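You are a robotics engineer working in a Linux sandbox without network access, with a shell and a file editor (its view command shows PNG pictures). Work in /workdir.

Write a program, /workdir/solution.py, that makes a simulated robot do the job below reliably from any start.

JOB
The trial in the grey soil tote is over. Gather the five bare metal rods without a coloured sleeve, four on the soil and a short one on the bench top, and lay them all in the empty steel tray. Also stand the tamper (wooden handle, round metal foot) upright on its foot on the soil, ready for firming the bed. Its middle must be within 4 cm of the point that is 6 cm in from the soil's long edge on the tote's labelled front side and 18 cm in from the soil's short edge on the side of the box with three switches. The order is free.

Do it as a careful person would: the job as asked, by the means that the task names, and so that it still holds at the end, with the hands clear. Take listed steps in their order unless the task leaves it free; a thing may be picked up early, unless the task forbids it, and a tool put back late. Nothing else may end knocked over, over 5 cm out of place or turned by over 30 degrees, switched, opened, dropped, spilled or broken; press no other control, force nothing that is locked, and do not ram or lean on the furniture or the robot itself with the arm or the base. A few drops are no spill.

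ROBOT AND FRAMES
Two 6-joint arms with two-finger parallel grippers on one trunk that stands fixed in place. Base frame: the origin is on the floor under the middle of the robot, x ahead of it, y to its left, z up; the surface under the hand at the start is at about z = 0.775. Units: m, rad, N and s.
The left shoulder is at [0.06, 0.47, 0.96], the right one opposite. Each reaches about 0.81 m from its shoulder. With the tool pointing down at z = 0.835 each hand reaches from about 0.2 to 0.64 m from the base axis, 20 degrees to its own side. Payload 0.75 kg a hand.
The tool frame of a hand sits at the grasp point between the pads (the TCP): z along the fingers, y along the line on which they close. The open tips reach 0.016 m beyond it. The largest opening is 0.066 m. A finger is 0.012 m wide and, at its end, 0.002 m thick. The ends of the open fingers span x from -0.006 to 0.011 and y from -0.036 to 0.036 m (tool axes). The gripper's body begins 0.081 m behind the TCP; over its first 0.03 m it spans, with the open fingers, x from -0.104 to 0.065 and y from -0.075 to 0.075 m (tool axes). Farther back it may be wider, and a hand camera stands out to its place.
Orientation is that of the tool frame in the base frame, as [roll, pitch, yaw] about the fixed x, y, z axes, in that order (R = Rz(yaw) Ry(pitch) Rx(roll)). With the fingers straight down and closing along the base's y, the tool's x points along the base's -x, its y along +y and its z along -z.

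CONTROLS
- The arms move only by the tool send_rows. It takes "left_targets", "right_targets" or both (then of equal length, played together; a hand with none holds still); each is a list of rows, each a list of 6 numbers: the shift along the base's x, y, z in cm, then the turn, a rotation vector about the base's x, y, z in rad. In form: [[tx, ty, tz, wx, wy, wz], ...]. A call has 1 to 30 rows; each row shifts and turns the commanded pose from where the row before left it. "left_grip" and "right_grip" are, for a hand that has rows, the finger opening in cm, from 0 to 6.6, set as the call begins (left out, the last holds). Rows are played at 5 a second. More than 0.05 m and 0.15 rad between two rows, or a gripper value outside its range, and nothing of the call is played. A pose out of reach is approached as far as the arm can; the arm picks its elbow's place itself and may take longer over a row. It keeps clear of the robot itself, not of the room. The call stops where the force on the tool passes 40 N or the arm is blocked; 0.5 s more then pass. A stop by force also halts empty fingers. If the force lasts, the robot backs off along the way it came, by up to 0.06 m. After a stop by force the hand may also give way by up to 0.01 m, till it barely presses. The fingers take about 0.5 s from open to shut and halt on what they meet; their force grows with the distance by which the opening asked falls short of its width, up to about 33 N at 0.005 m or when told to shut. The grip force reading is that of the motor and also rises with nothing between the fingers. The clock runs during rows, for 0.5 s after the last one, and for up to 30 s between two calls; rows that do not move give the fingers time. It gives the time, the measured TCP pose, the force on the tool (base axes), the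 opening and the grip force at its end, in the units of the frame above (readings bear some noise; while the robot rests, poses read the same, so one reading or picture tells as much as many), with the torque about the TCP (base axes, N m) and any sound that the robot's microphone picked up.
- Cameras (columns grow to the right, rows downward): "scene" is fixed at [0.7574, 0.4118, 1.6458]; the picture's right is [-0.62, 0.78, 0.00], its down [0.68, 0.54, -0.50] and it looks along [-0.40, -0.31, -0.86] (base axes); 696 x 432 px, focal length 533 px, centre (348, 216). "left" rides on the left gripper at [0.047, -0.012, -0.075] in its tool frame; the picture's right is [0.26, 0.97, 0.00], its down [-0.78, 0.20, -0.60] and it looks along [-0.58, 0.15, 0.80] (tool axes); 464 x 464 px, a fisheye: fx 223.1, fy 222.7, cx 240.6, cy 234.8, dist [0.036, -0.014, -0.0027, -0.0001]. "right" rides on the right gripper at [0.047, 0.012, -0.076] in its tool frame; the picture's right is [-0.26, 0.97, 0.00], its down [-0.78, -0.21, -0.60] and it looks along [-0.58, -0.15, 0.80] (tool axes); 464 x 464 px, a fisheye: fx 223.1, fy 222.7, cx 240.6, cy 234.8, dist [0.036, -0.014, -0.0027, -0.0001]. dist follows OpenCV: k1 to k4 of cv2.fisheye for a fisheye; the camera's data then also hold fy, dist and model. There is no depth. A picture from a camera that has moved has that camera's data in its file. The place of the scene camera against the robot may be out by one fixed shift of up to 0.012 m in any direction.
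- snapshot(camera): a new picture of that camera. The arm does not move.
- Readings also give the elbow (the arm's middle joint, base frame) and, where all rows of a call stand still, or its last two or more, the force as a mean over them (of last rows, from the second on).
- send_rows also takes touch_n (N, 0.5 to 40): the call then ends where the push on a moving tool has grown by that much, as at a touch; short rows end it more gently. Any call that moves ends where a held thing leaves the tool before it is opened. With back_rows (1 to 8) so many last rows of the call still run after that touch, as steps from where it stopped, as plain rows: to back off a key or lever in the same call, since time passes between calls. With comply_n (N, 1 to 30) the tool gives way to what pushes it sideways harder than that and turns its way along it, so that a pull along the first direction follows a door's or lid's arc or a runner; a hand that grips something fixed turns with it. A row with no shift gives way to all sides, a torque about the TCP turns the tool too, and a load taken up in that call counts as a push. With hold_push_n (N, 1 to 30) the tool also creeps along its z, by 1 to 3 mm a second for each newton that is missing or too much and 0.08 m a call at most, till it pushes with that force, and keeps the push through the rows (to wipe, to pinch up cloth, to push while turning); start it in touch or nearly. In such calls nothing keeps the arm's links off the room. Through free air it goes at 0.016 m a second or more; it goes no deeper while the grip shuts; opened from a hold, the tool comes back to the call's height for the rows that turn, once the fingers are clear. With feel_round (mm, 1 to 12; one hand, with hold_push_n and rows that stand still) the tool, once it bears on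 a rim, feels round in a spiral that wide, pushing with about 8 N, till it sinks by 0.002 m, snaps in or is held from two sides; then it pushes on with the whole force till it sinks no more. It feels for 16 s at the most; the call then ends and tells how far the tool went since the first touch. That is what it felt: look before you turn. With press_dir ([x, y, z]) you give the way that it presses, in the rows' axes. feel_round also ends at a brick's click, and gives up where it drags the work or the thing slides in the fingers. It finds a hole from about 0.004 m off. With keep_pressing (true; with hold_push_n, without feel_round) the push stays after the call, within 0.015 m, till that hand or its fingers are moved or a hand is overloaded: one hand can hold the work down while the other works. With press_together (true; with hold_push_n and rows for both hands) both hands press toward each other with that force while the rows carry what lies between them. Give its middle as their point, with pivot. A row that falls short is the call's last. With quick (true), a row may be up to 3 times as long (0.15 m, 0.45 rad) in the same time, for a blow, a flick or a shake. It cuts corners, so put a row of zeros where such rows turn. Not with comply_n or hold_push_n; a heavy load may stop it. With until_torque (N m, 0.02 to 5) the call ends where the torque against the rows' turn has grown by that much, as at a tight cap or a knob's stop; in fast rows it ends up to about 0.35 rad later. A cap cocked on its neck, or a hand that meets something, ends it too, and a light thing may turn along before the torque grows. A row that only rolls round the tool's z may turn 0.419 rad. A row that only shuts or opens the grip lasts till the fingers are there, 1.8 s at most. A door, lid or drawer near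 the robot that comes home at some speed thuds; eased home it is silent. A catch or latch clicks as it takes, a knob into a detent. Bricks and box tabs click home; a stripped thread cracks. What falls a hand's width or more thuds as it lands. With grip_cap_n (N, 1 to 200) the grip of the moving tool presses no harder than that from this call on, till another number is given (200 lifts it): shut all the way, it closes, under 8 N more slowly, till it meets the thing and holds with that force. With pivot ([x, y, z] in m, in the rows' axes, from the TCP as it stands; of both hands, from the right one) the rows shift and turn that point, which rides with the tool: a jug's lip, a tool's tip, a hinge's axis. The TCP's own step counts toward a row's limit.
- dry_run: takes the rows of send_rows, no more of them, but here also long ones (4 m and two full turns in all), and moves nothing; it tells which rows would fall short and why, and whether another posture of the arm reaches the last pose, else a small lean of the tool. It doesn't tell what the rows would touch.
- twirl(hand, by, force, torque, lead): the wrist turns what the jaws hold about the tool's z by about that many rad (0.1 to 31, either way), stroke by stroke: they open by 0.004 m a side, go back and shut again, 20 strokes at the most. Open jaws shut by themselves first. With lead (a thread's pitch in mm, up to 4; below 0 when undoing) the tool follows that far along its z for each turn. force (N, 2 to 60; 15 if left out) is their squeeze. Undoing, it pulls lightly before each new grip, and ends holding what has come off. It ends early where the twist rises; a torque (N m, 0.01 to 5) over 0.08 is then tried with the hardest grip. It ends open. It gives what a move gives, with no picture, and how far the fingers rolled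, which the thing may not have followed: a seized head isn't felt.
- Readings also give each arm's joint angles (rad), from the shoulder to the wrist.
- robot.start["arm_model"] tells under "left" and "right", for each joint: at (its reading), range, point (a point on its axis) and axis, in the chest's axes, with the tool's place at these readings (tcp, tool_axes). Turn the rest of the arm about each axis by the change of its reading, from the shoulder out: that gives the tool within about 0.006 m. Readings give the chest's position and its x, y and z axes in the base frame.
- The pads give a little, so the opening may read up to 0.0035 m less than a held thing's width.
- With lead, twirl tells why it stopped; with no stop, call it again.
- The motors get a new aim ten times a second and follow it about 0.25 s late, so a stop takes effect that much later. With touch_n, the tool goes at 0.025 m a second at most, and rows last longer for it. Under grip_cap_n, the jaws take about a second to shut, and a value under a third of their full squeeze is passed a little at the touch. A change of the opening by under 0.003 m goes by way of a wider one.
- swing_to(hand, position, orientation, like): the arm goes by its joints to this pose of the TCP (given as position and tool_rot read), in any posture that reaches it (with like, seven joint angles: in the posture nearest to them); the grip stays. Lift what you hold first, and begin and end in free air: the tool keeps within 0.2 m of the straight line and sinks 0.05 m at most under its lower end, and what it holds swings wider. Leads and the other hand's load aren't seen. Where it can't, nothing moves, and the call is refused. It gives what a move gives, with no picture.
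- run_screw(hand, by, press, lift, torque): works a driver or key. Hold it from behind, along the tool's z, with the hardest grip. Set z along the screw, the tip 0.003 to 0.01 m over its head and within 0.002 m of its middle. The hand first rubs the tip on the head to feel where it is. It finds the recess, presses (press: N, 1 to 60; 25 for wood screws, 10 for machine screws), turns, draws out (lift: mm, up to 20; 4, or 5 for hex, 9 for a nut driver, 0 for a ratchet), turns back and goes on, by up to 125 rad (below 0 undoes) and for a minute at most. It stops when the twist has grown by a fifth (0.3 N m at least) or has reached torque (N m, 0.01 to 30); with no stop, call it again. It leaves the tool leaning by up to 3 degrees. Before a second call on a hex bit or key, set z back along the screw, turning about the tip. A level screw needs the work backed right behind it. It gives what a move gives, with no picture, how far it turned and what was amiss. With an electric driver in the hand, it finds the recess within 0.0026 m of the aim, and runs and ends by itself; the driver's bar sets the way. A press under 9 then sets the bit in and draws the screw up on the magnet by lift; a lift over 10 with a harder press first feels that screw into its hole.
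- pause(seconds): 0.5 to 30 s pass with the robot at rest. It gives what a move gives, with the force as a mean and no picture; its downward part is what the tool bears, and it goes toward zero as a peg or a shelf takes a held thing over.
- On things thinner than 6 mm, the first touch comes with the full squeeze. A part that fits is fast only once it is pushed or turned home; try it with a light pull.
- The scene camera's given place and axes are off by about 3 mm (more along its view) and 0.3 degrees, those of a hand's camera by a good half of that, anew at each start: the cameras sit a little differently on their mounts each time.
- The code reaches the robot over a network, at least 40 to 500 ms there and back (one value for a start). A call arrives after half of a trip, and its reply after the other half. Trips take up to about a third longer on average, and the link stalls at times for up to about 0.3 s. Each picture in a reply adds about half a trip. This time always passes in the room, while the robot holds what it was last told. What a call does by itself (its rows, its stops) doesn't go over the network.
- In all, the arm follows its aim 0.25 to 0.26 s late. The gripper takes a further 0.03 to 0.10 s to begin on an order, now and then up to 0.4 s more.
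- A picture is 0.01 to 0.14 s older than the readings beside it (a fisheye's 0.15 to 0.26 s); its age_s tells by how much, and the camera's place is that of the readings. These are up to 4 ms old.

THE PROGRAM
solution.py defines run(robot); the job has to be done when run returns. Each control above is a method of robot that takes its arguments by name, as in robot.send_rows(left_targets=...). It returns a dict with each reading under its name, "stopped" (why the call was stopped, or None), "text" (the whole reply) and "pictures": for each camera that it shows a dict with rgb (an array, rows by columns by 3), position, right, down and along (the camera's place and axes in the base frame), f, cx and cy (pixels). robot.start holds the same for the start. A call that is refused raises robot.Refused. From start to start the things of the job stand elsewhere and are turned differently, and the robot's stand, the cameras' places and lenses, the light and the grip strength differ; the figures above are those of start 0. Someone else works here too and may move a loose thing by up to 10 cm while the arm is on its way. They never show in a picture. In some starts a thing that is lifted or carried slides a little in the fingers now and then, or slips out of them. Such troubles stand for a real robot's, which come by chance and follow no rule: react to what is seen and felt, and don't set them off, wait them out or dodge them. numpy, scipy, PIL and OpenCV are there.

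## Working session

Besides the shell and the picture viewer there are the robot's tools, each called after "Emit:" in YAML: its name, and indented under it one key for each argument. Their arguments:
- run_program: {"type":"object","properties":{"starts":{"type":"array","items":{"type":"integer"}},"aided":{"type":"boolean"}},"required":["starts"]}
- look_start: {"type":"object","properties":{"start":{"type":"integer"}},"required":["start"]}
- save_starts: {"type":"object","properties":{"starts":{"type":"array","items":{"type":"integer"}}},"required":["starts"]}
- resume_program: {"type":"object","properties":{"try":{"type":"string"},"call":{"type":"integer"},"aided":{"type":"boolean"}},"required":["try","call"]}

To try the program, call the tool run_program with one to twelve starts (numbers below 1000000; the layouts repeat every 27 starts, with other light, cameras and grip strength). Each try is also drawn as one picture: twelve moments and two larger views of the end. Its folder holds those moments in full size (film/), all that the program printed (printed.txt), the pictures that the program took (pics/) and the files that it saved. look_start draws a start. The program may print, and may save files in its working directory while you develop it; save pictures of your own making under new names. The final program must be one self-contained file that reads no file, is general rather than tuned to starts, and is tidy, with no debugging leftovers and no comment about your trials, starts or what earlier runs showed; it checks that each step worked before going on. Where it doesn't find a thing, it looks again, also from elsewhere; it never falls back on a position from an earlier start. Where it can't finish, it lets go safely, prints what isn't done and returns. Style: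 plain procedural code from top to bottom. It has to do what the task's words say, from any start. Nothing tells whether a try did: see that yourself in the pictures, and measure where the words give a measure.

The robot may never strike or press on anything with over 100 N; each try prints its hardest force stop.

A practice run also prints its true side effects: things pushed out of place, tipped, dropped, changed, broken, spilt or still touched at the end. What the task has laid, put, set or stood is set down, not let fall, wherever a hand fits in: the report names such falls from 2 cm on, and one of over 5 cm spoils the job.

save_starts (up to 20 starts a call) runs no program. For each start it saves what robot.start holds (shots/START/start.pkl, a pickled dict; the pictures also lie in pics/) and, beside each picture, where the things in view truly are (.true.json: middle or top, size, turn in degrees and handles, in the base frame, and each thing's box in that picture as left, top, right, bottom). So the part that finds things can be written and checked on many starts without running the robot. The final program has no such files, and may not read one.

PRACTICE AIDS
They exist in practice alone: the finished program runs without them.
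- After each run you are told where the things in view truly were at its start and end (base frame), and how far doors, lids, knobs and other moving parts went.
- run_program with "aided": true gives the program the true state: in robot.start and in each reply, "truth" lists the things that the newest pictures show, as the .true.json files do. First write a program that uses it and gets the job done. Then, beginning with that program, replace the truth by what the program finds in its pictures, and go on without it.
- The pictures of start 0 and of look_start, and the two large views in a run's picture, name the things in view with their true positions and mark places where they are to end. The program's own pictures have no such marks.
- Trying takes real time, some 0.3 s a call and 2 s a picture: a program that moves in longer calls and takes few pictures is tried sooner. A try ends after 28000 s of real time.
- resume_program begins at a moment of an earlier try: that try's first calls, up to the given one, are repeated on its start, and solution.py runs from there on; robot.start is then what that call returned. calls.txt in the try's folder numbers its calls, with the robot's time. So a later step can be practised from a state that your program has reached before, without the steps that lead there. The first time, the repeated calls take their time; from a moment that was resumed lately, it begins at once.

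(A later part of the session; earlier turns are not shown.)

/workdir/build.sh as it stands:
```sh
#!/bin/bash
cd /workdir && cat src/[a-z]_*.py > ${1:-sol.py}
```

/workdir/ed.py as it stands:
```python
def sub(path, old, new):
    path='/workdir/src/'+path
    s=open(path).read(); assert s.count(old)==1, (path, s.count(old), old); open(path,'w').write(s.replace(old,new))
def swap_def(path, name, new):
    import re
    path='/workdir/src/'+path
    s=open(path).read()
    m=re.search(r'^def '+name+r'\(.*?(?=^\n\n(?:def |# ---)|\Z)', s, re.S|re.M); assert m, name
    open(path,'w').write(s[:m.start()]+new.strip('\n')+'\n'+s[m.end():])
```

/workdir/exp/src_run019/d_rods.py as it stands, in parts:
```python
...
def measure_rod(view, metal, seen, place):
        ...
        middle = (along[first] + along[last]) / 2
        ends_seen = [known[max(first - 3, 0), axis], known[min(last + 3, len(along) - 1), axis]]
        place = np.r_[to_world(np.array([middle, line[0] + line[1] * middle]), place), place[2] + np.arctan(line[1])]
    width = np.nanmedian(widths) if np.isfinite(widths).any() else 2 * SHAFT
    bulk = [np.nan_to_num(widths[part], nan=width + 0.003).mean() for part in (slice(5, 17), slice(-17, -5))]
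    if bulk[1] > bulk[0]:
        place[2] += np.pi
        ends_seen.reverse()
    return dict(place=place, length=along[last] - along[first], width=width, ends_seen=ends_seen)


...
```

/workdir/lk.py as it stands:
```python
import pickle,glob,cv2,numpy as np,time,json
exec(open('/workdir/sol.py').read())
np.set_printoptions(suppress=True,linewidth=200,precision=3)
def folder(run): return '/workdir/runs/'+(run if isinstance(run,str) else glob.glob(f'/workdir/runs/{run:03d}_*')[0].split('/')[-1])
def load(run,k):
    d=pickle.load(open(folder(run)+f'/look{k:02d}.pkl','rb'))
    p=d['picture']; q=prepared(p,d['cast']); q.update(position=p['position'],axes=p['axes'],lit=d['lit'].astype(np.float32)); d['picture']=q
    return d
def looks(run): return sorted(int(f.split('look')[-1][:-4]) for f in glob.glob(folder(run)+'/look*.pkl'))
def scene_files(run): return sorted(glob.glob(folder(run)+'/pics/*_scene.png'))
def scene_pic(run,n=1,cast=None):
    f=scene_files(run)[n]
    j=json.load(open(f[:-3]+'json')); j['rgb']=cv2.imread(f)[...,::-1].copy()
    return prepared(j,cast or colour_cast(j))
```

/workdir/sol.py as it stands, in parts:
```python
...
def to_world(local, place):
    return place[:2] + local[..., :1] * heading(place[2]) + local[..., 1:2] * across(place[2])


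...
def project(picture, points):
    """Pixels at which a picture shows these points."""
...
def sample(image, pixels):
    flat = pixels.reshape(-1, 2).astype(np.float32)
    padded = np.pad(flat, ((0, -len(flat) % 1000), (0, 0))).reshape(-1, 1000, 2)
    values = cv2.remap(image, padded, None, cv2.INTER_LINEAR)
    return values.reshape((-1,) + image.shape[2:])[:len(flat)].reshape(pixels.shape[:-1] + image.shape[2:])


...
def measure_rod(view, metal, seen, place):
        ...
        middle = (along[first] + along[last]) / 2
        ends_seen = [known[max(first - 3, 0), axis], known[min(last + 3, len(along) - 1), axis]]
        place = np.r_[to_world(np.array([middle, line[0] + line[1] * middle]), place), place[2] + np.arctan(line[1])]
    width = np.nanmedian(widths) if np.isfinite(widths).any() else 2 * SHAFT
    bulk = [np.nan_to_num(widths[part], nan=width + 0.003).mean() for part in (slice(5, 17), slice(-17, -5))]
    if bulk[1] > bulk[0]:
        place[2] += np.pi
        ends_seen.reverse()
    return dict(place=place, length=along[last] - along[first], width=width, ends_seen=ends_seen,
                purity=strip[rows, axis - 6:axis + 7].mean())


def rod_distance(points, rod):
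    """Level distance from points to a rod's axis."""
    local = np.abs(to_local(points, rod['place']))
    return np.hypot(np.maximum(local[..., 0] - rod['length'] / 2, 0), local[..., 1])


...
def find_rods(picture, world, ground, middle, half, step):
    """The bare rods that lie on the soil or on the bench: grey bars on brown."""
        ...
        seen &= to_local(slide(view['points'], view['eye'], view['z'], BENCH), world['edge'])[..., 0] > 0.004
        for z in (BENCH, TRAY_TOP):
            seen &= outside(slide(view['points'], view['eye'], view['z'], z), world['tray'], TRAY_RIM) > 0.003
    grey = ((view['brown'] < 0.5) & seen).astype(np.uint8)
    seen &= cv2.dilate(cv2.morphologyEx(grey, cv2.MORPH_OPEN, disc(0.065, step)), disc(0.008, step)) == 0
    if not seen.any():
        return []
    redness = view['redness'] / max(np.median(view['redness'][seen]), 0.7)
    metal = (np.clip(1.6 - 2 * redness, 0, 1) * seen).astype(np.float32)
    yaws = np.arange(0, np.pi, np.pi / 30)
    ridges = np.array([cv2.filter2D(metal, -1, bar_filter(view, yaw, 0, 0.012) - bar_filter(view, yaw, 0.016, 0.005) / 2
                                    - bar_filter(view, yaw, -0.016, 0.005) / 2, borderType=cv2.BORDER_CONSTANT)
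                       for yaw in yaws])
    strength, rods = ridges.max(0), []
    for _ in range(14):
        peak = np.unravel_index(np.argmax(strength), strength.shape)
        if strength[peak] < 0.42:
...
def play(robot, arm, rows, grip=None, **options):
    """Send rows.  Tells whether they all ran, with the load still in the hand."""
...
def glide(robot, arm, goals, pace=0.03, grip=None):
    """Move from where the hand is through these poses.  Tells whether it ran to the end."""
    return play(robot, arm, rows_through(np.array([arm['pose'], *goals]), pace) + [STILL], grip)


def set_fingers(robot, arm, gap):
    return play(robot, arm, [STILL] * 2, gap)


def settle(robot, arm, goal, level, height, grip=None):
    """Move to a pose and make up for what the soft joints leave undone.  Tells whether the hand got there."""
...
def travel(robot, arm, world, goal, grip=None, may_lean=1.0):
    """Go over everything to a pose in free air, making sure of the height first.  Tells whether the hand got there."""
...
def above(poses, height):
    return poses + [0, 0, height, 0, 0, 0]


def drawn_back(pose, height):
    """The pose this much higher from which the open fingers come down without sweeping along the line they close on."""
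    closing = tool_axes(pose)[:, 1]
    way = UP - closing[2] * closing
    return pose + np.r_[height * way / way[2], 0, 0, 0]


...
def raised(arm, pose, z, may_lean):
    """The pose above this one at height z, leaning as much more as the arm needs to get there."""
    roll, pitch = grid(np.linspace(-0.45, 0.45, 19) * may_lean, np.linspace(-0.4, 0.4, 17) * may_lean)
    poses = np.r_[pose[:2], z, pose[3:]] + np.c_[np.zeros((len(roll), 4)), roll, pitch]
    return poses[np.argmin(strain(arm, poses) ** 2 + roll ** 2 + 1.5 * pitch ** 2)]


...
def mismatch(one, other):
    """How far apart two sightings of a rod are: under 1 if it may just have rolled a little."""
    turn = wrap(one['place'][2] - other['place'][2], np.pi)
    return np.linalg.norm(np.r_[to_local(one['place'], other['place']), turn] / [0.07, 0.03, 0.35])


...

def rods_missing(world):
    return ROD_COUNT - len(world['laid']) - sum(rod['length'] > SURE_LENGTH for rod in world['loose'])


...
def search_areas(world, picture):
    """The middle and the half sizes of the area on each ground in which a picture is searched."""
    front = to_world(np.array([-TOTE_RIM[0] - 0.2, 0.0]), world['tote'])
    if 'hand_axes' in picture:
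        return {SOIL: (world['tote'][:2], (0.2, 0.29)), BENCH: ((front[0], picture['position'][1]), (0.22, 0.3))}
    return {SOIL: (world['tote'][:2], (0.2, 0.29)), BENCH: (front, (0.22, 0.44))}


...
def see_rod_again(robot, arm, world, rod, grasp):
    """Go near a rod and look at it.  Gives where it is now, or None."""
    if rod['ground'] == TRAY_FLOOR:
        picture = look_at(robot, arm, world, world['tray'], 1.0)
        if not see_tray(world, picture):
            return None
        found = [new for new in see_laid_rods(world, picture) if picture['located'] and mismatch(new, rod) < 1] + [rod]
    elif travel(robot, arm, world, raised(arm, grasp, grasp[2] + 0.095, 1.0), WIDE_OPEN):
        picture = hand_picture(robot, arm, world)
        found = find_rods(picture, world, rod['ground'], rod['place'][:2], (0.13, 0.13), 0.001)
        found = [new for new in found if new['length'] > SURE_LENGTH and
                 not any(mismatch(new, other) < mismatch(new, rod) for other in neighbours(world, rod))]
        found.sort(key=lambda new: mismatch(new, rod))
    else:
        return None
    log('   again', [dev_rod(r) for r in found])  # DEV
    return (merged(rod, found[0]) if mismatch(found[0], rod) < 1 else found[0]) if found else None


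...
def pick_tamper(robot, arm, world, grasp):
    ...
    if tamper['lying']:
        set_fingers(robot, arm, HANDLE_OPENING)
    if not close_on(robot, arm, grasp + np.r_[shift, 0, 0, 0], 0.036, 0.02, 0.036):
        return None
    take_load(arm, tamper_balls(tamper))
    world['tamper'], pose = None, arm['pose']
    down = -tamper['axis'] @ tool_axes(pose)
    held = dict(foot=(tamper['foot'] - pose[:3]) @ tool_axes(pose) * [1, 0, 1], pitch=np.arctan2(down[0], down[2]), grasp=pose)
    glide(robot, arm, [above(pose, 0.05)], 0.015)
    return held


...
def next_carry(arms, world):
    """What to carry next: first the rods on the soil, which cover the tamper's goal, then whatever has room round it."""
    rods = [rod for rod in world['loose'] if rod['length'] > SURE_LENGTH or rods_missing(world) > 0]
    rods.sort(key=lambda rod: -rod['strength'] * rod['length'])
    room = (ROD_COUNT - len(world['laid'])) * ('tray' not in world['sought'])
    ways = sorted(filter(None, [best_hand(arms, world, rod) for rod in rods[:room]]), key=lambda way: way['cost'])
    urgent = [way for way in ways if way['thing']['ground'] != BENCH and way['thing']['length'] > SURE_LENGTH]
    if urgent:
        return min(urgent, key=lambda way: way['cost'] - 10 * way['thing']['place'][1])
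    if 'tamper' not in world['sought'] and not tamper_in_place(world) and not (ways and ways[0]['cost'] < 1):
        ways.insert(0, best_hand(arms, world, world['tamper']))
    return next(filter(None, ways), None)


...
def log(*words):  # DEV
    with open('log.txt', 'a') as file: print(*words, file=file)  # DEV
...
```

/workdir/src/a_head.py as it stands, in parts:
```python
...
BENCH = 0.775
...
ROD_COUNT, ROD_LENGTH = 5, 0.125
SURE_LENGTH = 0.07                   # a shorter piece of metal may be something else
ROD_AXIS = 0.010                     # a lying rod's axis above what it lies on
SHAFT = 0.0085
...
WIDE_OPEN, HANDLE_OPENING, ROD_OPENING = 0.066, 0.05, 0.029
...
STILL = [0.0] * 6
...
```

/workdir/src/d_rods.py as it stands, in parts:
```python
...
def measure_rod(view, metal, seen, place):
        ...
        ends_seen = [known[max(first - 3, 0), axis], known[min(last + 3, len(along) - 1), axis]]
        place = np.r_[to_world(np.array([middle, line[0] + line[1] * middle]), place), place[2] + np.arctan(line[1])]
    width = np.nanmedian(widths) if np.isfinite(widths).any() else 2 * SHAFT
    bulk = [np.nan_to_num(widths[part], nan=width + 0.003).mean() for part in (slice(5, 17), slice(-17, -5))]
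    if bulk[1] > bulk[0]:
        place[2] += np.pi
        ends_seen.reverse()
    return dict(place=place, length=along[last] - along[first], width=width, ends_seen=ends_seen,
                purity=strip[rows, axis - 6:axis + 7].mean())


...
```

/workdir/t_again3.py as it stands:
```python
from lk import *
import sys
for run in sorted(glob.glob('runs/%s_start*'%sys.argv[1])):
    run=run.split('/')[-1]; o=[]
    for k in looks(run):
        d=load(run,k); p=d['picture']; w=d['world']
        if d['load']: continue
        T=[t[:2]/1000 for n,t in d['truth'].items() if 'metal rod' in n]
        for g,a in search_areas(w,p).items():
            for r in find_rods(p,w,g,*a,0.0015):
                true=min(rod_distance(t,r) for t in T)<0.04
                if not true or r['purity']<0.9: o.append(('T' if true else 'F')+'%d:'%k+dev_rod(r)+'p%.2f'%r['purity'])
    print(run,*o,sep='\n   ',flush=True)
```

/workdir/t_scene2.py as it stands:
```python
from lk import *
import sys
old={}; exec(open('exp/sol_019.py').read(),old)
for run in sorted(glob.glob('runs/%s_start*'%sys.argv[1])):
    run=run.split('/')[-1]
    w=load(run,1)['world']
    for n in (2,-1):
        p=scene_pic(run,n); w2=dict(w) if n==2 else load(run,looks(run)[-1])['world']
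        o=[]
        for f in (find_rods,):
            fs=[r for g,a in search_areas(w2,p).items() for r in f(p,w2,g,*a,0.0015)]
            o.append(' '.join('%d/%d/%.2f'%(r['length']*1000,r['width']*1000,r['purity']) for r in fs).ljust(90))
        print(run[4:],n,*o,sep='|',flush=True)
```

```bash
cd /workdir && python - <<'EOF'
import sys; sys.path.insert(0,'/workdir')
from ed import *
sub('d_rods.py', "purity=strip[rows, axis - 6:axis + 7].mean())", "purity=(np.abs(line[0] + line[1] * along[rows] - middles) < 0.001).sum() / known[rows][:, [axis - 20, axis + 20]].any(1).sum())")
EOF
./build.sh; sed -i "s/r\['purity'\]<0.9/r['purity']<0.6/" t_again3.py; (python t_again3.py 019 > o1 &  python t_scene2.py 019 > o2; wait); grep "|2|" o2; grep -v "g0.775" o1
```

```text
start10|2|148/14/0.71 130/12/0.80 138/12/0.67 130/11/0.86 112/12/0.91                               
start13|2|140/14/0.56 150/14/0.68 132/13/0.85 130/12/0.74 52/17/0.59 114/13/0.76                    
start14|2|148/14/0.61 128/12/0.68 138/13/0.69 128/11/0.80 112/13/0.89                               
start16|2|138/12/0.74 148/13/0.68 130/12/1.00 128/11/0.98 112/12/0.95                               
start17|2|148/14/0.80 136/14/0.83 128/13/1.00 128/12/0.95 112/12/0.91                               
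start18|2|136/15/0.81 148/15/0.79 130/14/0.98 132/13/0.88 112/13/0.89                               
start19|2|140/14/0.66 132/13/0.99 152/14/0.71 128/12/0.75 138/11/0.47 112/13/0.86                   
start20|2|146/14/0.69 130/12/0.91 136/12/0.70 132/11/0.90 112/12/0.86                               
start21|2|146/14/0.78 128/14/0.92 136/14/0.77 132/12/0.84 112/12/0.91                               
start4|2|148/15/0.68 138/13/0.67 130/13/0.80 134/13/0.84 114/13/0.98                               
start6|2|148/15/0.65 128/13/0.82 136/13/0.67 128/12/0.83 114/14/0.98                               
start8|2|132/12/0.88 136/13/0.61 148/14/0.61 128/11/0.78 54/17/0.61 112/12/0.74                    
019_start10
   F7:(778 55 -49 L92 w16 s0.59 yy g0.848)p0.21
   F7:(835 25 -74 L108 w13 s0.57 yy g0.848)p0.31
   F7:(760 163 59 L114 w8 s0.48 yy g0.848)p0.53
   T10:(629 113 -2 L140 w15 s0.90 ny g0.848)p0.32
   F10:(762 167 60 L130 w9 s0.67 yy g0.848)p0.52
   F10:(778 53 -49 L94 w18 s0.58 yy g0.848)p0.23
   F10:(823 66 55 L110 w12 s0.46 yy g0.848)p0.18
   F19:(720 82 177 L74 w10 s0.78 yn g0.848)p0.61
019_start13
   T4:(627 133 4 L152 w14 s0.99 ny g0.848)p0.55
   F4:(837 18 -86 L110 w12 s0.64 yy g0.848)p0.32
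   T4:(576 118 -141 L66 w20 s0.60 yn g0.848)p0.24
   T7:(626 134 4 L152 w15 s0.99 ny g0.848)p0.44
019_start14
   T7:(633 147 4 L152 w15 s0.99 ny g0.848)p0.53
   T10:(628 117 -1 L140 w15 s0.96 ny g0.848)p0.39
019_start16
   T7:(630 140 4 L152 w13 s0.95 ny g0.848)p0.49
   T10:(625 108 -1 L140 w13 s0.94 ny g0.848)p0.39
019_start17
   F18:(658 -93 -174 L50 w17 s0.68 nn g0.848)p0.54
019_start18
   T10:(623 105 -2 L140 w14 s0.93 ny g0.848)p0.39
019_start19
   T7:(625 182 3 L148 w14 s0.99 ny g0.848)p0.56
   F7:(825 65 -76 L100 w13 s0.54 yy g0.848)p0.35
   T10:(619 150 -1 L140 w14 s0.98 ny g0.848)p0.54
019_start20
   F7:(771 120 -2 L74 w10 s0.60 ny g0.848)p0.58
   F13:(876 74 -83 L90 w9 s0.51 yy g0.848)p0.37
019_start21
019_start4
   T7:(629 148 4 L152 w16 s1.00 ny g0.848)p0.56
   T10:(624 116 -1 L140 w15 s0.96 ny g0.848)p0.37
019_start6
   T7:(676 190 4 L152 w16 s1.00 ny g0.848)p0.43
   T10:(672 157 -0 L140 w16 s1.00 ny g0.848)p0.39
   F18:(703 -86 172 L50 w11 s0.79 ny g0.848)p0.35
   F19:(872 -86 172 L52 w13 s0.68 ny g0.848)p0.67
019_start8
   F1:(716 68 179 L64 w10 s0.67 ny g0.848)p0.52
   T4:(592 117 31 L88 w17 s0.51 ny g0.848)p0.13
   T10:(623 100 -1 L140 w15 s0.96 ny g0.848)p0.37
```

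```bash
cd /workdir && python - <<'EOF'
import sys; sys.path.insert(0,'/workdir')
from ed import *
sub('d_rods.py', """ends_seen=ends_seen,
                purity=(np.abs(line[0] + line[1] * along[rows] - middles) < 0.001).sum() / known[rows][:, [axis - 20, axis + 20]].any(1).sum())""", "ends_seen=ends_seen)")
sub('d_rods.py', "np.clip(1.6 - 2 * redness", "np.clip(1.55 - 2 * redness")
sub('a_head.py', "SURE_LENGTH = 0.07                   # a shorter piece of metal may be something else\n", "")
sub('h_job.py', """def rods_missing(world):
    return ROD_COUNT - len(world['laid']) - sum(rod['length'] > SURE_LENGTH for rod in world['loose'])
""", '''def sure(rod):
    """Whether a sighting is long and clear enough to be nothing but a rod."""
    return rod['length'] > 0.075 and rod['strength'] > 0.72


def rods_missing(world):
    return ROD_COUNT - len(world['laid']) - sum(sure(rod) for rod in world['loose'])
''')
sub('h_job.py', """    elif travel(robot, arm, world, raised(arm, grasp, grasp[2] + 0.095, 1.0), WIDE_OPEN):""",
"""    elif travel(robot, arm, world, raised(arm, drawn_back(grasp, 0.095), grasp[2] + 0.095, 1.0), WIDE_OPEN):""")
sub('h_job.py', """        found = [new for new in found if new['length'] > SURE_LENGTH and
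                 not any(""", """        found = [new for new in found if (sure(new) or mismatch(new, rod) < 1)
                 and not any(""")
sub('h_job.py', "if rod['length'] > SURE_LENGTH or rods_missing(world) > 0]", "if sure(rod) or rods_missing(world) > 0]")
sub('h_job.py', "way['thing']['ground'] != BENCH and way['thing']['length'] > SURE_LENGTH]", "way['thing']['ground'] != BENCH and sure(way['thing'])]")
sub('f_arm.py', """def set_fingers(robot, arm, gap):
    return play(robot, arm, [STILL] * 2, gap)
""", '''def set_fingers(robot, arm, gap):
    """Open or shut the fingers.  A stop by force halts them and takes the strain off the arm, so they get a second go."""
    return any(play(robot, arm, [STILL] * 2, gap) for _ in range(2))
''')
sub('h_job.py', "    glide(robot, arm, [above(pose, 0.05)], 0.015)\n    return held", "    settle(robot, arm, above(pose, 0.04), 0.02, 0.02)\n    return held")
EOF
grep -n "SURE_LENGTH" src/*; ./build.sh; cp sol.py solution.py
```

```text
(no output)
```

Emit:
run_program:
  starts: [20,22,23,24,25,26,27,28,29,30,31,32]
  aided: true

```text
start 20: the program ran to its end; ended at 279 s after 164 calls; force stops 0; side effects: none; picture: runs/020_start20/film.png
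truly, at the start (base frame, m): top metal rod middle [0.672, 0.305, 0.856], turned -87.0 degrees; steel tray top [0.392, 0.271, 0.778], turned -162.0 degrees; thick metal rod middle [0.675, 0.251, 0.857], turned -92.0 degrees; long metal rod middle [0.681, 0.19, 0.858], turned -86.0 degrees; bottom metal rod middle [0.676, 0.157, 0.857], turned -91.0 degrees; short metal rod middle [0.444, -0.017, 0.785], turned -90.0 degrees; soil tamper middle [0.334, -0.131, 0.842], turned -163.0 degrees; near soil patch top [0.655, 0.26, 0.848], turned -90.0 degrees; steel tray middle [0.392, 0.271, 0.787], turned -162.0 degrees
truly, at the end (base frame, m): top metal rod middle [0.301, 0.234, 0.789], turned -161.0 degrees; steel tray top [0.389, 0.271, 0.778], turned -161.0 degrees; thick metal rod middle [0.325, 0.249, 0.791], turned 18.0 degrees; long metal rod middle [0.391, 0.269, 0.791], turned 18.0 degrees; bottom metal rod middle [0.428, 0.287, 0.789], turned 19.0 degrees; short metal rod middle [0.471, 0.302, 0.789], turned 19.0 degrees; soil tamper middle [0.655, 0.265, 0.914], turned -115.0 degrees; near soil patch top [0.655, 0.26, 0.848], turned -90.0 degrees; steel tray middle [0.389, 0.271, 0.787], turned -161.0 degrees
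truly, parts that move: high spot switch turns from -18 (shut) to 18 (open) degrees: 18 at the start, 18 to 18 on the way, 18 at the end; light bar switch turns from -18 (shut) to 18 (open) degrees: 18 at the start, 18 to 18 on the way, 18 at the end
Done: the rods lie in the tray and the tamper stands on the soil.

start 22: the program ran to its end; ended at 302 s after 176 calls; force stops 0; side effects: none; picture: runs/020_start22/film.png
truly, at the start (base frame, m): top metal rod middle [0.622, 0.255, 0.856], turned -87.0 degrees; steel tray top [0.363, 0.213, 0.778], turned -81.0 degrees; thick metal rod middle [0.625, 0.201, 0.857], turned -92.0 degrees; long metal rod middle [0.63, 0.14, 0.858], turned -86.0 degrees; bottom metal rod middle [0.626, 0.107, 0.857], turned -91.0 degrees; short metal rod middle [0.394, -0.067, 0.785], turned -90.0 degrees; soil tamper middle [0.272, -0.057, 0.842], turned 19.0 degrees; near soil patch top [0.605, 0.21, 0.848], turned -90.0 degrees; steel tray middle [0.363, 0.213, 0.787], turned -81.0 degrees
truly, at the end (base frame, m): top metal rod middle [0.354, 0.304, 0.789], turned -81.0 degrees; steel tray top [0.363, 0.213, 0.778], turned -81.0 degrees; thick metal rod middle [0.361, 0.268, 0.791], turned -80.0 degrees; long metal rod middle [0.365, 0.22, 0.791], turned 99.0 degrees; bottom metal rod middle [0.38, 0.161, 0.789], turned -81.0 degrees; short metal rod middle [0.382, 0.115, 0.789], turned -81.0 degrees; soil tamper middle [0.608, 0.207, 0.914], turned 62.0 degrees; near soil patch top [0.605, 0.21, 0.848], turned -90.0 degrees
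truly, parts that move: high spot switch turns from -18 (shut) to 18 (open) degrees: 18 at the start, 18 to 18 on the way, 18 at the end; light bar switch turns from -18 (shut) to 18 (open) degrees: 18 at the start, 18 to 18 on the way, 18 at the end
Done: the rods lie in the tray and the tamper stands on the soil.

start 23: the program ran to its end; ended at 305 s after 161 calls; force stops 0; side effects: none; picture: runs/020_start23/film.png
truly, at the start (base frame, m): top metal rod middle [0.622, 0.305, 0.856], turned -87.0 degrees; steel tray top [0.328, 0.272, 0.778], turned -82.0 degrees; thick metal rod middle [0.625, 0.251, 0.857], turned -92.0 degrees; long metal rod middle [0.631, 0.19, 0.858], turned -86.0 degrees; bottom metal rod middle [0.626, 0.157, 0.857], turned -91.0 degrees; short metal rod middle [0.394, -0.017, 0.785], turned -90.0 degrees; soil tamper middle [0.393, 0.058, 0.842], turned 175.0 degrees; near soil patch top [0.605, 0.26, 0.848], turned -90.0 degrees; steel tray middle [0.328, 0.272, 0.787], turned -82.0 degrees
truly, at the end (base frame, m): top metal rod middle [0.321, 0.324, 0.789], turned 88.0 degrees; steel tray top [0.33, 0.259, 0.778], turned -81.0 degrees; thick metal rod middle [0.327, 0.273, 0.791], turned 71.0 degrees; long metal rod middle [0.315, 0.378, 0.791], turned 97.0 degrees; bottom metal rod middle [0.335, 0.22, 0.789], turned 97.0 degrees; short metal rod middle [0.343, 0.172, 0.789], turned -82.0 degrees; soil tamper middle [0.607, 0.258, 0.914], turned -148.0 degrees; near soil patch top [0.605, 0.26, 0.848], turned -90.0 degrees; steel tray middle [0.33, 0.259, 0.787], turned -81.0 degrees
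truly, parts that move: high spot switch turns from -18 (shut) to 18 (open) degrees: 18 at the start, 18 to 18 on the way, 18 at the end; light bar switch turns from -18 (shut) to 18 (open) degrees: 18 at the start, 18 to 18 on the way, 18 at the end
Done: the rods lie in the tray and the tamper stands on the soil.

start 24: the program ran to its end; ended at 297 s after 175 calls; force stops 0; side effects: none; picture: runs/020_start24/film.png
truly, at the start (base frame, m): top metal rod middle [0.672, 0.305, 0.856], turned -87.0 degrees; steel tray top [0.406, 0.18, 0.778], turned 12.0 degrees; thick metal rod middle [0.675, 0.251, 0.857], turned -92.0 degrees; long metal rod middle [0.681, 0.19, 0.858], turned -86.0 degrees; bottom metal rod middle [0.676, 0.157, 0.857], turned -91.0 degrees; short metal rod middle [0.444, -0.017, 0.785], turned -90.0 degrees; soil tamper middle [0.392, -0.154, 0.842], turned -96.0 degrees; near soil patch top [0.655, 0.26, 0.848], turned -90.0 degrees; steel tray middle [0.406, 0.18, 0.787], turned 12.0 degrees
truly, at the end (base frame, m): top metal rod middle [0.309, 0.159, 0.789], turned 10.0 degrees; steel tray top [0.398, 0.18, 0.778], turned 12.0 degrees; thick metal rod middle [0.359, 0.17, 0.791], turned 11.0 degrees; long metal rod middle [0.406, 0.181, 0.791], turned 12.0 degrees; bottom metal rod middle [0.472, 0.196, 0.789], turned -167.0 degrees; short metal rod middle [0.514, 0.21, 0.789], turned -167.0 degrees; soil tamper middle [0.652, 0.265, 0.914], turned -44.0 degrees; near soil patch top [0.655, 0.26, 0.848], turned -90.0 degrees
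truly, parts that move: high spot switch turns from -18 (shut) to 18 (open) degrees: 18 at the start, 18 to 18 on the way, 18 at the end
Done: the rods lie in the tray and the tamper stands on the soil.

start 25: the program ran to its end; ended at 329 s after 175 calls; force stops 0; side effects: none; picture: runs/020_start25/film.png
truly, at the start (base frame, m): top metal rod middle [0.622, 0.255, 0.856], turned -87.0 degrees; steel tray top [0.364, 0.158, 0.778], turned 84.0 degrees; thick metal rod middle [0.625, 0.201, 0.857], turned -92.0 degrees; long metal rod middle [0.63, 0.14, 0.858], turned -86.0 degrees; bottom metal rod middle [0.626, 0.107, 0.857], turned -91.0 degrees; short metal rod middle [0.394, -0.067, 0.785], turned -90.0 degrees; soil tamper middle [0.27, -0.118, 0.842], turned 162.0 degrees; near soil patch top [0.605, 0.21, 0.848], turned -90.0 degrees; steel tray middle [0.364, 0.158, 0.787], turned 84.0 degrees
truly, at the end (base frame, m): top metal rod middle [0.369, 0.268, 0.789], turned -100.0 degrees; steel tray top [0.363, 0.164, 0.778], turned 84.0 degrees; thick metal rod middle [0.368, 0.204, 0.791], turned 84.0 degrees; long metal rod middle [0.365, 0.147, 0.791], turned 86.0 degrees; bottom metal rod middle [0.359, 0.114, 0.789], turned -85.0 degrees; short metal rod middle [0.355, 0.058, 0.789], turned -95.0 degrees; soil tamper middle [0.606, 0.214, 0.915], turned -152.0 degrees; near soil patch top [0.605, 0.21, 0.848], turned -90.0 degrees
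truly, parts that move: high spot switch turns from -18 (shut) to 18 (open) degrees: 18 at the start, 18 to 18 on the way, 18 at the end; light bar switch turns from -18 (shut) to 18 (open) degrees: 18 at the start, 18 to 18 on the way, 18 at the end
Done: the rods lie in the tray and the tamper stands on the soil.

start 26: the program ran to its end; ended at 338 s after 166 calls; force stops 0; side effects: none; picture: runs/020_start26/film.png
truly, at the start (base frame, m): top metal rod middle [0.622, 0.255, 0.856], turned -87.0 degrees; steel tray top [0.387, 0.183, 0.778], turned 113.0 degrees; thick metal rod middle [0.625, 0.201, 0.857], turned -92.0 degrees; long metal rod middle [0.63, 0.14, 0.858], turned -86.0 degrees; bottom metal rod middle [0.626, 0.107, 0.857], turned -91.0 degrees; short metal rod middle [0.394, -0.067, 0.785], turned -90.0 degrees; soil tamper middle [0.351, -0.16, 0.842], turned -178.0 degrees; near soil patch top [0.605, 0.21, 0.848], turned -90.0 degrees; steel tray middle [0.387, 0.183, 0.787], turned 113.0 degrees; soil probe middle [0.61, 0.55, 0.785], turned 0.0 degrees
truly, at the end (base frame, m): top metal rod middle [0.342, 0.281, 0.789], turned -68.0 degrees; steel tray top [0.38, 0.197, 0.778], turned 113.0 degrees; thick metal rod middle [0.371, 0.228, 0.791], turned 114.0 degrees; long metal rod middle [0.385, 0.185, 0.791], turned -67.0 degrees; bottom metal rod middle [0.419, 0.106, 0.789], turned -67.0 degrees; short metal rod middle [0.393, 0.153, 0.789], turned -67.0 degrees; soil tamper middle [0.61, 0.207, 0.914], turned 177.0 degrees; near soil patch top [0.605, 0.21, 0.848], turned -90.0 degrees
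truly, parts that move: high spot switch turns from -18 (shut) to 18 (open) degrees: 18 at the start, 18 to 18 on the way, 18 at the end; light bar switch turns from -18 (shut) to 18 (open) degrees: 18 at the start, 18 to 18 on the way, 18 at the end
Done: the rods lie in the tray and the tamper stands on the soil.

start 27: the program ran to its end; ended at 277 s after 167 calls; force stops 1, the hardest at 40 N; side effects: none; picture: runs/020_start27/film.png
truly, at the start (base frame, m): top metal rod middle [0.622, 0.255, 0.856], turned -87.0 degrees; steel tray top [0.35, 0.157, 0.778], turned -70.0 degrees; thick metal rod middle [0.625, 0.201, 0.857], turned -92.0 degrees; long metal rod middle [0.63, 0.14, 0.858], turned -86.0 degrees; bottom metal rod middle [0.626, 0.107, 0.857], turned -91.0 degrees; short metal rod middle [0.394, -0.067, 0.785], turned -90.0 degrees; soil tamper middle [0.266, -0.117, 0.842], turned 109.0 degrees; near soil patch top [0.605, 0.21, 0.848], turned -90.0 degrees; steel tray middle [0.35, 0.157, 0.787], turned -70.0 degrees
truly, at the end (base frame, m): top metal rod middle [0.314, 0.256, 0.789], turned -71.0 degrees; steel tray top [0.347, 0.163, 0.778], turned -70.0 degrees; thick metal rod middle [0.33, 0.209, 0.791], turned 109.0 degrees; long metal rod middle [0.351, 0.162, 0.791], turned 109.0 degrees; bottom metal rod middle [0.366, 0.118, 0.789], turned 110.0 degrees; short metal rod middle [0.382, 0.07, 0.789], turned -71.0 degrees; soil tamper middle [0.613, 0.208, 0.914], turned 154.0 degrees; near soil patch top [0.605, 0.21, 0.848], turned -90.0 degrees
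truly, parts that move: high spot switch turns from -18 (shut) to 18 (open) degrees: 18 at the start, 18 to 18 on the way, 18 at the end; light bar switch turns from -18 (shut) to 18 (open) degrees: 18 at the start, 18 to 18 on the way, 18 at the end
Done: the rods lie in the tray and the tamper stands on the soil.

start 28: the program ran to its end; ended at 337 s after 172 calls; force stops 0; side effects: none; picture: runs/020_start28/film.png
truly, at the start (base frame, m): top metal rod middle [0.622, 0.306, 0.856], turned -87.0 degrees; steel tray top [0.363, 0.257, 0.778], turned -169.0 degrees; thick metal rod middle [0.625, 0.251, 0.857], turned -92.0 degrees; long metal rod middle [0.63, 0.19, 0.858], turned -86.0 degrees; bottom metal rod middle [0.626, 0.158, 0.857], turned -91.0 degrees; short metal rod middle [0.394, -0.017, 0.785], turned -90.0 degrees; soil tamper middle [0.363, -0.1, 0.842], turned -168.0 degrees; near soil patch top [0.605, 0.26, 0.848], turned -90.0 degrees; steel tray middle [0.363, 0.257, 0.787], turned -169.0 degrees
truly, at the end (base frame, m): top metal rod middle [0.268, 0.236, 0.789], turned 178.0 degrees; steel tray top [0.374, 0.259, 0.778], turned -169.0 degrees; thick metal rod middle [0.322, 0.252, 0.791], turned -170.0 degrees; long metal rod middle [0.371, 0.26, 0.791], turned 10.0 degrees; bottom metal rod middle [0.416, 0.269, 0.789], turned 10.0 degrees; short metal rod middle [0.464, 0.279, 0.789], turned -169.0 degrees; soil tamper middle [0.608, 0.259, 0.914], turned -126.0 degrees; near soil patch top [0.605, 0.26, 0.848], turned -90.0 degrees; steel tray middle [0.374, 0.259, 0.787], turned -169.0 degrees
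truly, parts that move: high spot switch turns from -18 (shut) to 18 (open) degrees: 18 at the start, 18 to 18 on the way, 18 at the end; light bar switch turns from -18 (shut) to 18 (open) degrees: 18 at the start, 18 to 18 on the way, 18 at the end
The load slipped out of the fingers.
Done: the rods lie in the tray and the tamper stands on the soil.

start 29: the program ran to its end; ended at 312 s after 172 calls; force stops 1, the hardest at 40 N; side effects: none; picture: runs/020_start29/film.png
truly, at the start (base frame, m): top metal rod middle [0.672, 0.305, 0.856], turned -87.0 degrees; steel tray top [0.444, 0.221, 0.778], turned 106.0 degrees; thick metal rod middle [0.675, 0.251, 0.857], turned -92.0 degrees; long metal rod middle [0.681, 0.19, 0.858], turned -86.0 degrees; bottom metal rod middle [0.676, 0.157, 0.857], turned -91.0 degrees; short metal rod middle [0.444, -0.017, 0.785], turned -90.0 degrees; soil tamper middle [0.328, -0.012, 0.842], turned -102.0 degrees; near soil patch top [0.655, 0.26, 0.848], turned -90.0 degrees; steel tray middle [0.444, 0.221, 0.787], turned 106.0 degrees
truly, at the end (base frame, m): top metal rod middle [0.424, 0.315, 0.789], turned 106.0 degrees; steel tray top [0.443, 0.221, 0.778], turned 106.0 degrees; thick metal rod middle [0.437, 0.262, 0.791], turned 106.0 degrees; long metal rod middle [0.446, 0.224, 0.791], turned -74.0 degrees; bottom metal rod middle [0.463, 0.179, 0.789], turned -74.0 degrees; short metal rod middle [0.474, 0.127, 0.789], turned -74.0 degrees; soil tamper middle [0.659, 0.258, 0.914], turned -76.0 degrees; near soil patch top [0.655, 0.26, 0.848], turned -90.0 degrees
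truly, parts that move: high spot switch turns from -18 (shut) to 18 (open) degrees: 18 at the start, 18 to 18 on the way, 18 at the end; light bar switch turns from -18 (shut) to 18 (open) degrees: 18 at the start, 18 to 18 on the way, 18 at the end
Done: the rods lie in the tray and the tamper stands on the soil.

start 30: the program ran to its end; ended at 293 s after 165 calls; force stops 0; side effects: none; picture: runs/020_start30/film.png
truly, at the start (base frame, m): top metal rod middle [0.672, 0.306, 0.856], turned -87.0 degrees; steel tray top [0.395, 0.267, 0.778], turned 19.0 degrees; thick metal rod middle [0.675, 0.251, 0.857], turned -92.0 degrees; long metal rod middle [0.68, 0.19, 0.858], turned -86.0 degrees; bottom metal rod middle [0.676, 0.158, 0.857], turned -91.0 degrees; short metal rod middle [0.444, -0.017, 0.785], turned -90.0 degrees; soil tamper middle [0.331, -0.06, 0.842], turned -80.0 degrees; near soil patch top [0.655, 0.26, 0.848], turned -90.0 degrees; steel tray middle [0.395, 0.267, 0.787], turned 19.0 degrees
truly, at the end (base frame, m): top metal rod middle [0.315, 0.242, 0.789], turned -42.0 degrees; steel tray top [0.394, 0.268, 0.778], turned 19.0 degrees; thick metal rod middle [0.358, 0.259, 0.791], turned 19.0 degrees; long metal rod middle [0.409, 0.273, 0.791], turned 18.0 degrees; bottom metal rod middle [0.484, 0.299, 0.789], turned 18.0 degrees; short metal rod middle [0.449, 0.287, 0.789], turned -161.0 degrees; soil tamper middle [0.663, 0.256, 0.914], turned -47.0 degrees; near soil patch top [0.655, 0.26, 0.848], turned -90.0 degrees
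truly, parts that move: high spot switch turns from -18 (shut) to 18 (open) degrees: 18 at the start, 18 to 18 on the way, 18 at the end
Done: the rods lie in the tray and the tamper stands on the soil.

start 31: the program ran to its end; ended at 329 s after 180 calls; force stops 0; side effects: none; picture: runs/020_start31/film.png
truly, at the start (base frame, m): top metal rod middle [0.622, 0.255, 0.856], turned -87.0 degrees; steel tray top [0.355, 0.115, 0.778], turned 10.0 degrees; thick metal rod middle [0.625, 0.201, 0.857], turned -92.0 degrees; long metal rod middle [0.63, 0.14, 0.858], turned -86.0 degrees; bottom metal rod middle [0.626, 0.107, 0.857], turned -91.0 degrees; short metal rod middle [0.394, -0.067, 0.785], turned -90.0 degrees; soil tamper middle [0.261, -0.104, 0.842], turned -175.0 degrees; near soil patch top [0.605, 0.21, 0.848], turned -90.0 degrees; steel tray middle [0.355, 0.115, 0.787], turned 10.0 degrees
truly, at the end (base frame, m): top metal rod middle [0.26, 0.096, 0.789], turned -172.0 degrees; steel tray top [0.352, 0.119, 0.778], turned 9.0 degrees; thick metal rod middle [0.306, 0.105, 0.791], turned -171.0 degrees; long metal rod middle [0.353, 0.115, 0.791], turned 9.0 degrees; bottom metal rod middle [0.401, 0.125, 0.789], turned 9.0 degrees; short metal rod middle [0.445, 0.128, 0.789], turned -171.0 degrees; soil tamper middle [0.609, 0.209, 0.914], turned -129.0 degrees; near soil patch top [0.605, 0.21, 0.848], turned -90.0 degrees
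truly, parts that move: light bar switch turns from -18 (shut) to 18 (open) degrees: 18 at the start, 18 to 18 on the way, 18 at the end; high spot switch turns from -18 (shut) to 18 (open) degrees: 18 at the start, 18 to 18 on the way, 18 at the end
Done: the rods lie in the tray and the tamper stands on the soil.

start 32: the program ran to its end; ended at 252 s after 142 calls; force stops 0; side effects: none; picture: runs/020_start32/film.png
truly, at the start (base frame, m): top metal rod middle [0.622, 0.256, 0.856], turned -87.0 degrees; steel tray top [0.327, 0.199, 0.778], turned -85.0 degrees; thick metal rod middle [0.625, 0.201, 0.857], turned -92.0 degrees; long metal rod middle [0.63, 0.14, 0.858], turned -86.0 degrees; bottom metal rod middle [0.626, 0.108, 0.857], turned -91.0 degrees; short metal rod middle [0.394, -0.067, 0.785], turned -90.0 degrees; soil tamper middle [0.264, -0.116, 0.842], turned -161.0 degrees; near soil patch top [0.605, 0.21, 0.848], turned -90.0 degrees; steel tray middle [0.327, 0.199, 0.787], turned -85.0 degrees
truly, at the end (base frame, m): top metal rod middle [0.314, 0.295, 0.789], turned -87.0 degrees; steel tray top [0.328, 0.19, 0.778], turned -85.0 degrees; thick metal rod middle [0.323, 0.244, 0.791], turned 96.0 degrees; long metal rod middle [0.33, 0.189, 0.791], turned 94.0 degrees; bottom metal rod middle [0.333, 0.138, 0.789], turned 97.0 degrees; short metal rod middle [0.394, -0.067, 0.785], turned -90.0 degrees; soil tamper middle [0.608, 0.207, 0.914], turned -116.0 degrees; near soil patch top [0.605, 0.21, 0.848], turned -90.0 degrees
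truly, parts that move: high spot switch turns from -18 (shut) to 18 (open) degrees: 18 at the start, 18 to 18 on the way, 18 at the end; light bar switch turns from -18 (shut) to 18 (open) degrees: 18 at the start, 18 to 18 on the way, 18 at the end
Not done: 1 of the rods not laid in the tray.
```

```bash
cd /workdir && cat > summ.sh <<'EOF'
#!/bin/bash
for d in runs/$1_start*; do echo "== $d: $(grep -c STEP $d/log.txt) steps, $(grep -c SURVEY $d/log.txt) surveys, $(grep -c STOP $d/log.txt) stops, notloc $(grep -c 'NOT LOC' $d/log.txt), again0 $(grep -c 'again \[\]' $d/log.txt), $(grep '   tote' $d/log.txt) $(grep -hv Done: $d/printed.txt | tr '\n' ' ' | cut -c1-200)"; grep -n "STOP\|heard" $d/log.txt | cut -c1-190; done
EOF
chmod +x summ.sh; ./summ.sh 020; head -22 runs/020_start32/log.txt | cut -c1-200; grep -n "STEP\|SURVEY\| rod (" runs/020_start32/log.txt | cut -c1-150; tail -45 runs/020_start32/log.txt | cut -c1-200
```

```text
== runs/020_start20: 6 steps, 1 surveys, 0 stops, notloc 2, again0 0,    tote [0.781 0.146 0.   ] 0.34 
== runs/020_start22: 6 steps, 1 surveys, 0 stops, notloc 0, again0 0,    tote [0.743 0.099 0.002] 0.46 
== runs/020_start23: 6 steps, 1 surveys, 0 stops, notloc 0, again0 0,    tote [ 0.748  0.136 -0.005] 0.49 
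== runs/020_start24: 6 steps, 1 surveys, 0 stops, notloc 1, again0 0,    tote [0.793 0.15  0.005] 0.37 
== runs/020_start25: 6 steps, 1 surveys, 0 stops, notloc 0, again0 0,    tote [ 0.749  0.104 -0.002] 0.4 
== runs/020_start26: 6 steps, 1 surveys, 0 stops, notloc 0, again0 0,    tote [0.745 0.087 0.002] 0.79 
== runs/020_start27: 6 steps, 1 surveys, 1 stops, notloc 0, again0 0,    tote [0.747 0.097 0.   ] 0.56 
209:  205.3 l n2 [410 -66 797] [  0 -10  26] L0.566 F [-9 16  0] g22.4  STOP row 1 (left hand): the force on the tool passed its limit a 
== runs/020_start28: 7 steps, 2 surveys, 1 stops, notloc 0, again0 0,    tote [ 0.74   0.153 -0.002] 0.56 The load slipped out of the fingers. 
252:  279.0 l n13 [437   3 970] [-50   0  35] L0.526 F [-3  5  3] g0.0  STOP row 8 (left hand): the held thing left the tool; the comman 
== runs/020_start29: 6 steps, 1 surveys, 1 stops, notloc 0, again0 0,    tote [0.795 0.152 0.   ] 0.57 
210:  233.4 l n2 [459 -10 797] [ 0 -5 26] L0.564 F [-2  6 -1] g21.9  STOP row 1 (left hand): the force on the tool passed its limit a 
== runs/020_start30: 6 steps, 1 surveys, 0 stops, notloc 0, again0 0,    tote [0.8   0.13  0.002] 0.77 
== runs/020_start31: 6 steps, 1 surveys, 0 stops, notloc 3, again0 0,    tote [0.741 0.09  0.   ] 0.47 
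== runs/020_start32: 5 steps, 1 surveys, 0 stops, notloc 0, again0 0,    tote [0.737 0.085 0.002] 0.49 Not done: 1 of the rods not laid in the tray. 
          TRUE top metal rod [622. 256. 856. -87.  87.]
          TRUE thick metal rod [625. 201. 857. -92.  89.]
          TRUE long metal rod [630. 140. 858. -86.  90.]
          TRUE bottom metal rod [626. 108. 857. -91.  90.]
          TRUE short metal rod [394. -67. 785. -90.  90.]
          TRUE soil tamper [ 264. -116.  842. -161.    0.]
          TRUE steel tray [327. 199. 787. -85.   0.]
    3.4 r n14 [ 267 -550 1087] [0 1 0] L0.396 F [ -8   5 -11] g66.0   
    6.3 l n11 [ 267  580 1084] [ 0 -1  0] L0.400 F [-2 -2  4] g66.0   
   tote [0.737 0.085 0.002] 0.49
   tray [ 0.32   0.191 -1.485] 0.92
   tamper ([ 256. -133.  775.] [0. 0. 1.]) 0.775 0.79
   rod (622 100 -2 L136 w14 s0.99 ny g0.848)
   rod (626 131 3 L152 w14 s0.98 ny g0.848)
   rod (617 249 6 L130 w13 s0.97 ny g0.848)
   rod (621 193 -1 L128 w12 s0.92 yy g0.848)
   rod (849 -24 -86 L152 w15 s0.76 yy g0.848)
   rod (386 -80 0 L112 w13 s0.98 yy g0.775)
   in tray [] []
STEP left (617 249 6 L130 w13 s0.97 ny g0.848) [ 0.62   0.25   0.868  0.101 -0.09   0.3  ] 0.16
   16.2 l n16 [618 262 954] [ 6 -5 19] L0.560 F [-22   9  -3] g66.0   
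          TRUE soil probe [610. 550. 785.   0.   0.]
13:   rod (622 100 -2 L136 w14 s0.99 ny g0.848)
14:   rod (626 131 3 L152 w14 s0.98 ny g0.848)
15:   rod (617 249 6 L130 w13 s0.97 ny g0.848)
16:   rod (621 193 -1 L128 w12 s0.92 yy g0.848)
17:   rod (849 -24 -86 L152 w15 s0.76 yy g0.848)
18:   rod (386 -80 0 L112 w13 s0.98 yy g0.775)
20:STEP left (617 249 6 L130 w13 s0.97 ny g0.848) [ 0.62   0.25   0.868  0.101 -0.09   0.3  ] 0.16
66:STEP left (621 193 -1 L128 w12 s0.92 yy g0.848) [ 0.617  0.193  0.865 -3.162  0.09  -0.45 ] 0.48
113:STEP left (626 131 3 L152 w14 s0.98 ny g0.848) [ 0.614  0.131  0.864 -3.083  0.09  -0.6  ] 0.81
160:STEP left (622 100 -2 L136 w14 s0.99 ny g0.848) [ 0.622  0.1    0.865 -3.17   0.18  -0.65 ] 1.21
200:STEP left tamper [ 0.257 -0.138  0.873 -1.258  0.     0.6  ] 0.18
234:SURVEY
241:   rod (849 -24 -86 L152 w15 s0.76 yy g0.848)
242:   rod (386 -80 0 L112 w13 s0.97 yy g0.775)
   in tray ['(321 238 6 L125 w0 s0.90 yy g0.778)', '(309 289 3 L125 w0 s0.87 yy g0.778)', '(346 183 3 L125 w0 s0.82 yy g0.778)', '(341 131 6 L125 w0 s0.82 yy g0.778)'] [True, True, True, True]
STEP left tamper [ 0.257 -0.138  0.873 -1.258  0.     0.6  ] 0.18
  210.5 l n13 [ 245 -102  977] [-72   0  35] L0.519 F [-5 18 -2] g66.1   
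      look13 off [-11.8 -11.5   4.2] slack [ 0.7 -1.5  0.9] (109, 119) 
   tamper ([ 256. -129.  775.] [0. 0. 1.]) 0.775 0.84
  214.3 l n6 [ 255 -134  910] [-73   0  34] L0.531 F [-8 21  0] g66.1   
  215.4 l n2 [ 258 -134  909] [-72   0  35] L0.531 F [-6 16  0] g66.1   
  217.0 l n5 [ 258 -136  876] [-72   0  35] L0.526 F [ 1 -2  6] g66.1   
  218.1 l n2 [ 257 -134  870] [-72   0  34] L0.525 F [ 0 -2  4] g66.1   
   down [-0.  -0.9 -3.1  1.1 -1.4 -0. ]
  219.5 l n2 [ 257 -133  869] [-72   0  34] L0.524 F [-1  3  5] g26.2   
  221.0 l n4 [ 255 -127  872] [-72   0  31] L0.529 F [  0   0 -10] g26.2   
          TRUE soil tamper [ 259. -109.  847. -162.    3.]
  222.4 l n4 [ 257 -135  906] [-72   0  34] L0.533 F [  1  -1 -11] g26.2   
          TRUE soil tamper [ 263. -117.  879. -162.    0.]
   stand [ 0.606  0.198  0.942 -0.463  0.     0.598] 0.0 [0.057 0.    0.075] 0.6
  223.7 l n3 [ 258 -137  934] [-72   0  34] L0.542 F [  1  -1 -12] g26.2   
          TRUE soil tamper [ 263. -120.  908. -162.    0.]
  227.4 l n15 [ 487   74 1048] [-42   0  33] L0.541 F [ -1   0 -11] g26.2   
          TRUE soil tamper [ 490.   89. 1023. -132.    0.]
  229.8 l n9 [ 603  200 1037] [-27   1  37] L0.550 F [ 2 -1  5] g26.2   
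          TRUE soil tamper [ 606.  213. 1012. -116.    3.]
  231.1 l n3 [ 606  198 1009] [-27   0  34] L0.550 F [-17   7  -5] g26.2   
          TRUE soil tamper [ 607.  211.  985. -116.    1.]
      look14 off [-8.8 -7.1  3.6] slack [ 0.5 -1.3  0.8] (102, 109) 
  234.3 l n4 [607 199 977] [-27   0  34] L0.538 F [ 2 -1  4] g26.2   
          TRUE soil tamper [ 606.  208.  953. -116.    1.]
  238.3 l n17 [609 198 938] [-26   0  35] L0.524 F [ 5 -2  9] g26.4 HP  
          TRUE soil tamper [ 607.  207.  914. -116.    1.]
   down [ 2.6  0.4 -4.   0.3  2.3 20.5]
  239.2 l n1 [609 198 938] [-26   0  35] L0.524 F [ 6 -3  6] g26.4   
  240.4 l n3 [607 199 936] [-26   0  35] L0.524 F [-5  3  0] g66.1   
  242.1 l n5 [607 198 977] [-27   0  32] L0.546 F [  1  -1 -10] g66.1   
      look15 off [-8.3 -7.1  3.4] slack [ 0.3 -1.3  0.9] (93, 101) 
   tamper ([602. 198. 848.] [0. 0. 1.]) 0.848 0.85
SURVEY
  245.3 l n3 [ 611  196 1048] [-27   0  35] L0.567 F [ 0  0 -8] g66.1   
  249.2 l n16 [ 289  559 1098] [-1 -1  3] L0.420 F [ 4  1 -6] g66.1   
  250.5 l n3 [ 290  558 1079] [-2 -1  2] L0.405 F [11  6  7] g66.1   
  251.5 l n2 [ 272  580 1080] [0 0 0] L0.405 F [11  4  3] g66.1   
   tray [ 0.321  0.182 -1.482] 0.93
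   tamper ([602. 205. 848.] [0. 0. 1.]) 0.848 0.71
   rod (849 -24 -86 L152 w15 s0.76 yy g0.848)
   rod (386 -80 0 L112 w13 s0.97 yy g0.775)
   in tray ['(312 235 6 L125 w0 s0.89 yy g0.778)', '(303 287 3 L125 w0 s0.78 yy g0.778)', '(323 128 3 L125 w0 s0.78 yy g0.778)', '(312 180 3 L125 w0 s0.76 yy g0.778)'] [True, True, True, True]
```

```bash
cd /workdir && cat > t_prof.py <<'EOF'
from lk import *
import sys
out=[]
def profile(p,r):
    along,side=np.linspace(-0.4,0.4,40)*r['length'],np.arange(-0.03,0.0301,0.001)
    pts=to_world(np.stack(np.meshgrid(along,side,indexing='ij'),-1),r['place']); pts=np.dstack([pts,np.full(pts.shape[:2],r['ground']+ROD_AXIS)])
    px=project(p,pts); return sample(p['log'],px),sample(p['redness'],px)
for run in sorted(glob.glob('runs/%s_start*'%sys.argv[1])):
    run=run.split('/')[-1]
    d=load(run,1); pics=[(scene_pic(run,2),d['world'],d['truth'],'S')]
    for k in looks(run):
        d=load(run,k)
        if not d['load'] and d['pose'][0]>0.55 and d['pose'][2]<1: pics.append((d['picture'],d['world'],d['truth'],'H'))
    for p,w,tr,kind in pics:
        T=[t[:2]/1000 for n,t in tr.items() if 'metal rod' in n]
        for g,a in search_areas(w,p).items():
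            if kind=='H' and g==BENCH: continue
            for r in find_rods(p,w,g,*a,0.0015):
                true=min(rod_distance(t,r) for t in T)<0.04
                if r['length']>0.07: out.append(dict(run=run,kind=kind,true=true,rod=r,prof=profile(p,r)))
pickle.dump(out,open('v/prof%s.pkl'%sys.argv[1],'wb'))
EOF
(python t_prof.py 019 & python t_prof.py 020; wait); cat > t_prof2.py <<'EOF'
from lk import *
D=pickle.load(open('v/prof019.pkl','rb'))+pickle.load(open('v/prof020.pkl','rb'))
rows=[]
for kind in 'SH':
    for true in (True,False):
        E=[d for d in D if d['kind']==kind and d['true']==true]
        if true: E=sorted(E,key=lambda d:d['rod']['strength'])[:40:2]
        print(kind,true,len(E),[ '%.2f'%d['rod']['strength'] for d in E])
        ims=[cv2.resize(np.clip(np.exp(d['prof'][0])-12,0,255).astype(np.uint8),(80,160)) for d in E[:20]]
        ims+=[np.zeros((160,80,3),np.uint8)]*(20-len(ims)); rows.append(np.hstack(ims))
cv2.imwrite('v/prof.png',np.vstack(rows)[...,::-1])
EOF
python t_prof2.py
```

```text
S True 20 ['0.86', '0.88', '0.88', '0.89', '0.90', '0.90', '0.91', '0.92', '0.92', '0.92', '0.93', '0.93', '0.93', '0.94', '0.94', '0.94', '0.94', '0.95', '0.95', '0.95']
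S False 3 ['0.66', '0.70', '0.76']
H True 20 ['0.79', '0.80', '0.82', '0.84', '0.85', '0.89', '0.90', '0.90', '0.91', '0.91', '0.91', '0.92', '0.92', '0.92', '0.93', '0.93', '0.93', '0.93', '0.93', '0.93']
H False 28 ['0.63', '0.60', '0.47', '0.66', '0.60', '0.58', '0.79', '0.65', '0.44', '0.57', '0.49', '0.86', '0.63', '0.52', '0.55', '0.52', '0.50', '0.58', '0.49', '0.71', '0.71', '0.45', '0.67', '0.58', '0.47', '0.68', '0.57', '0.50']
```

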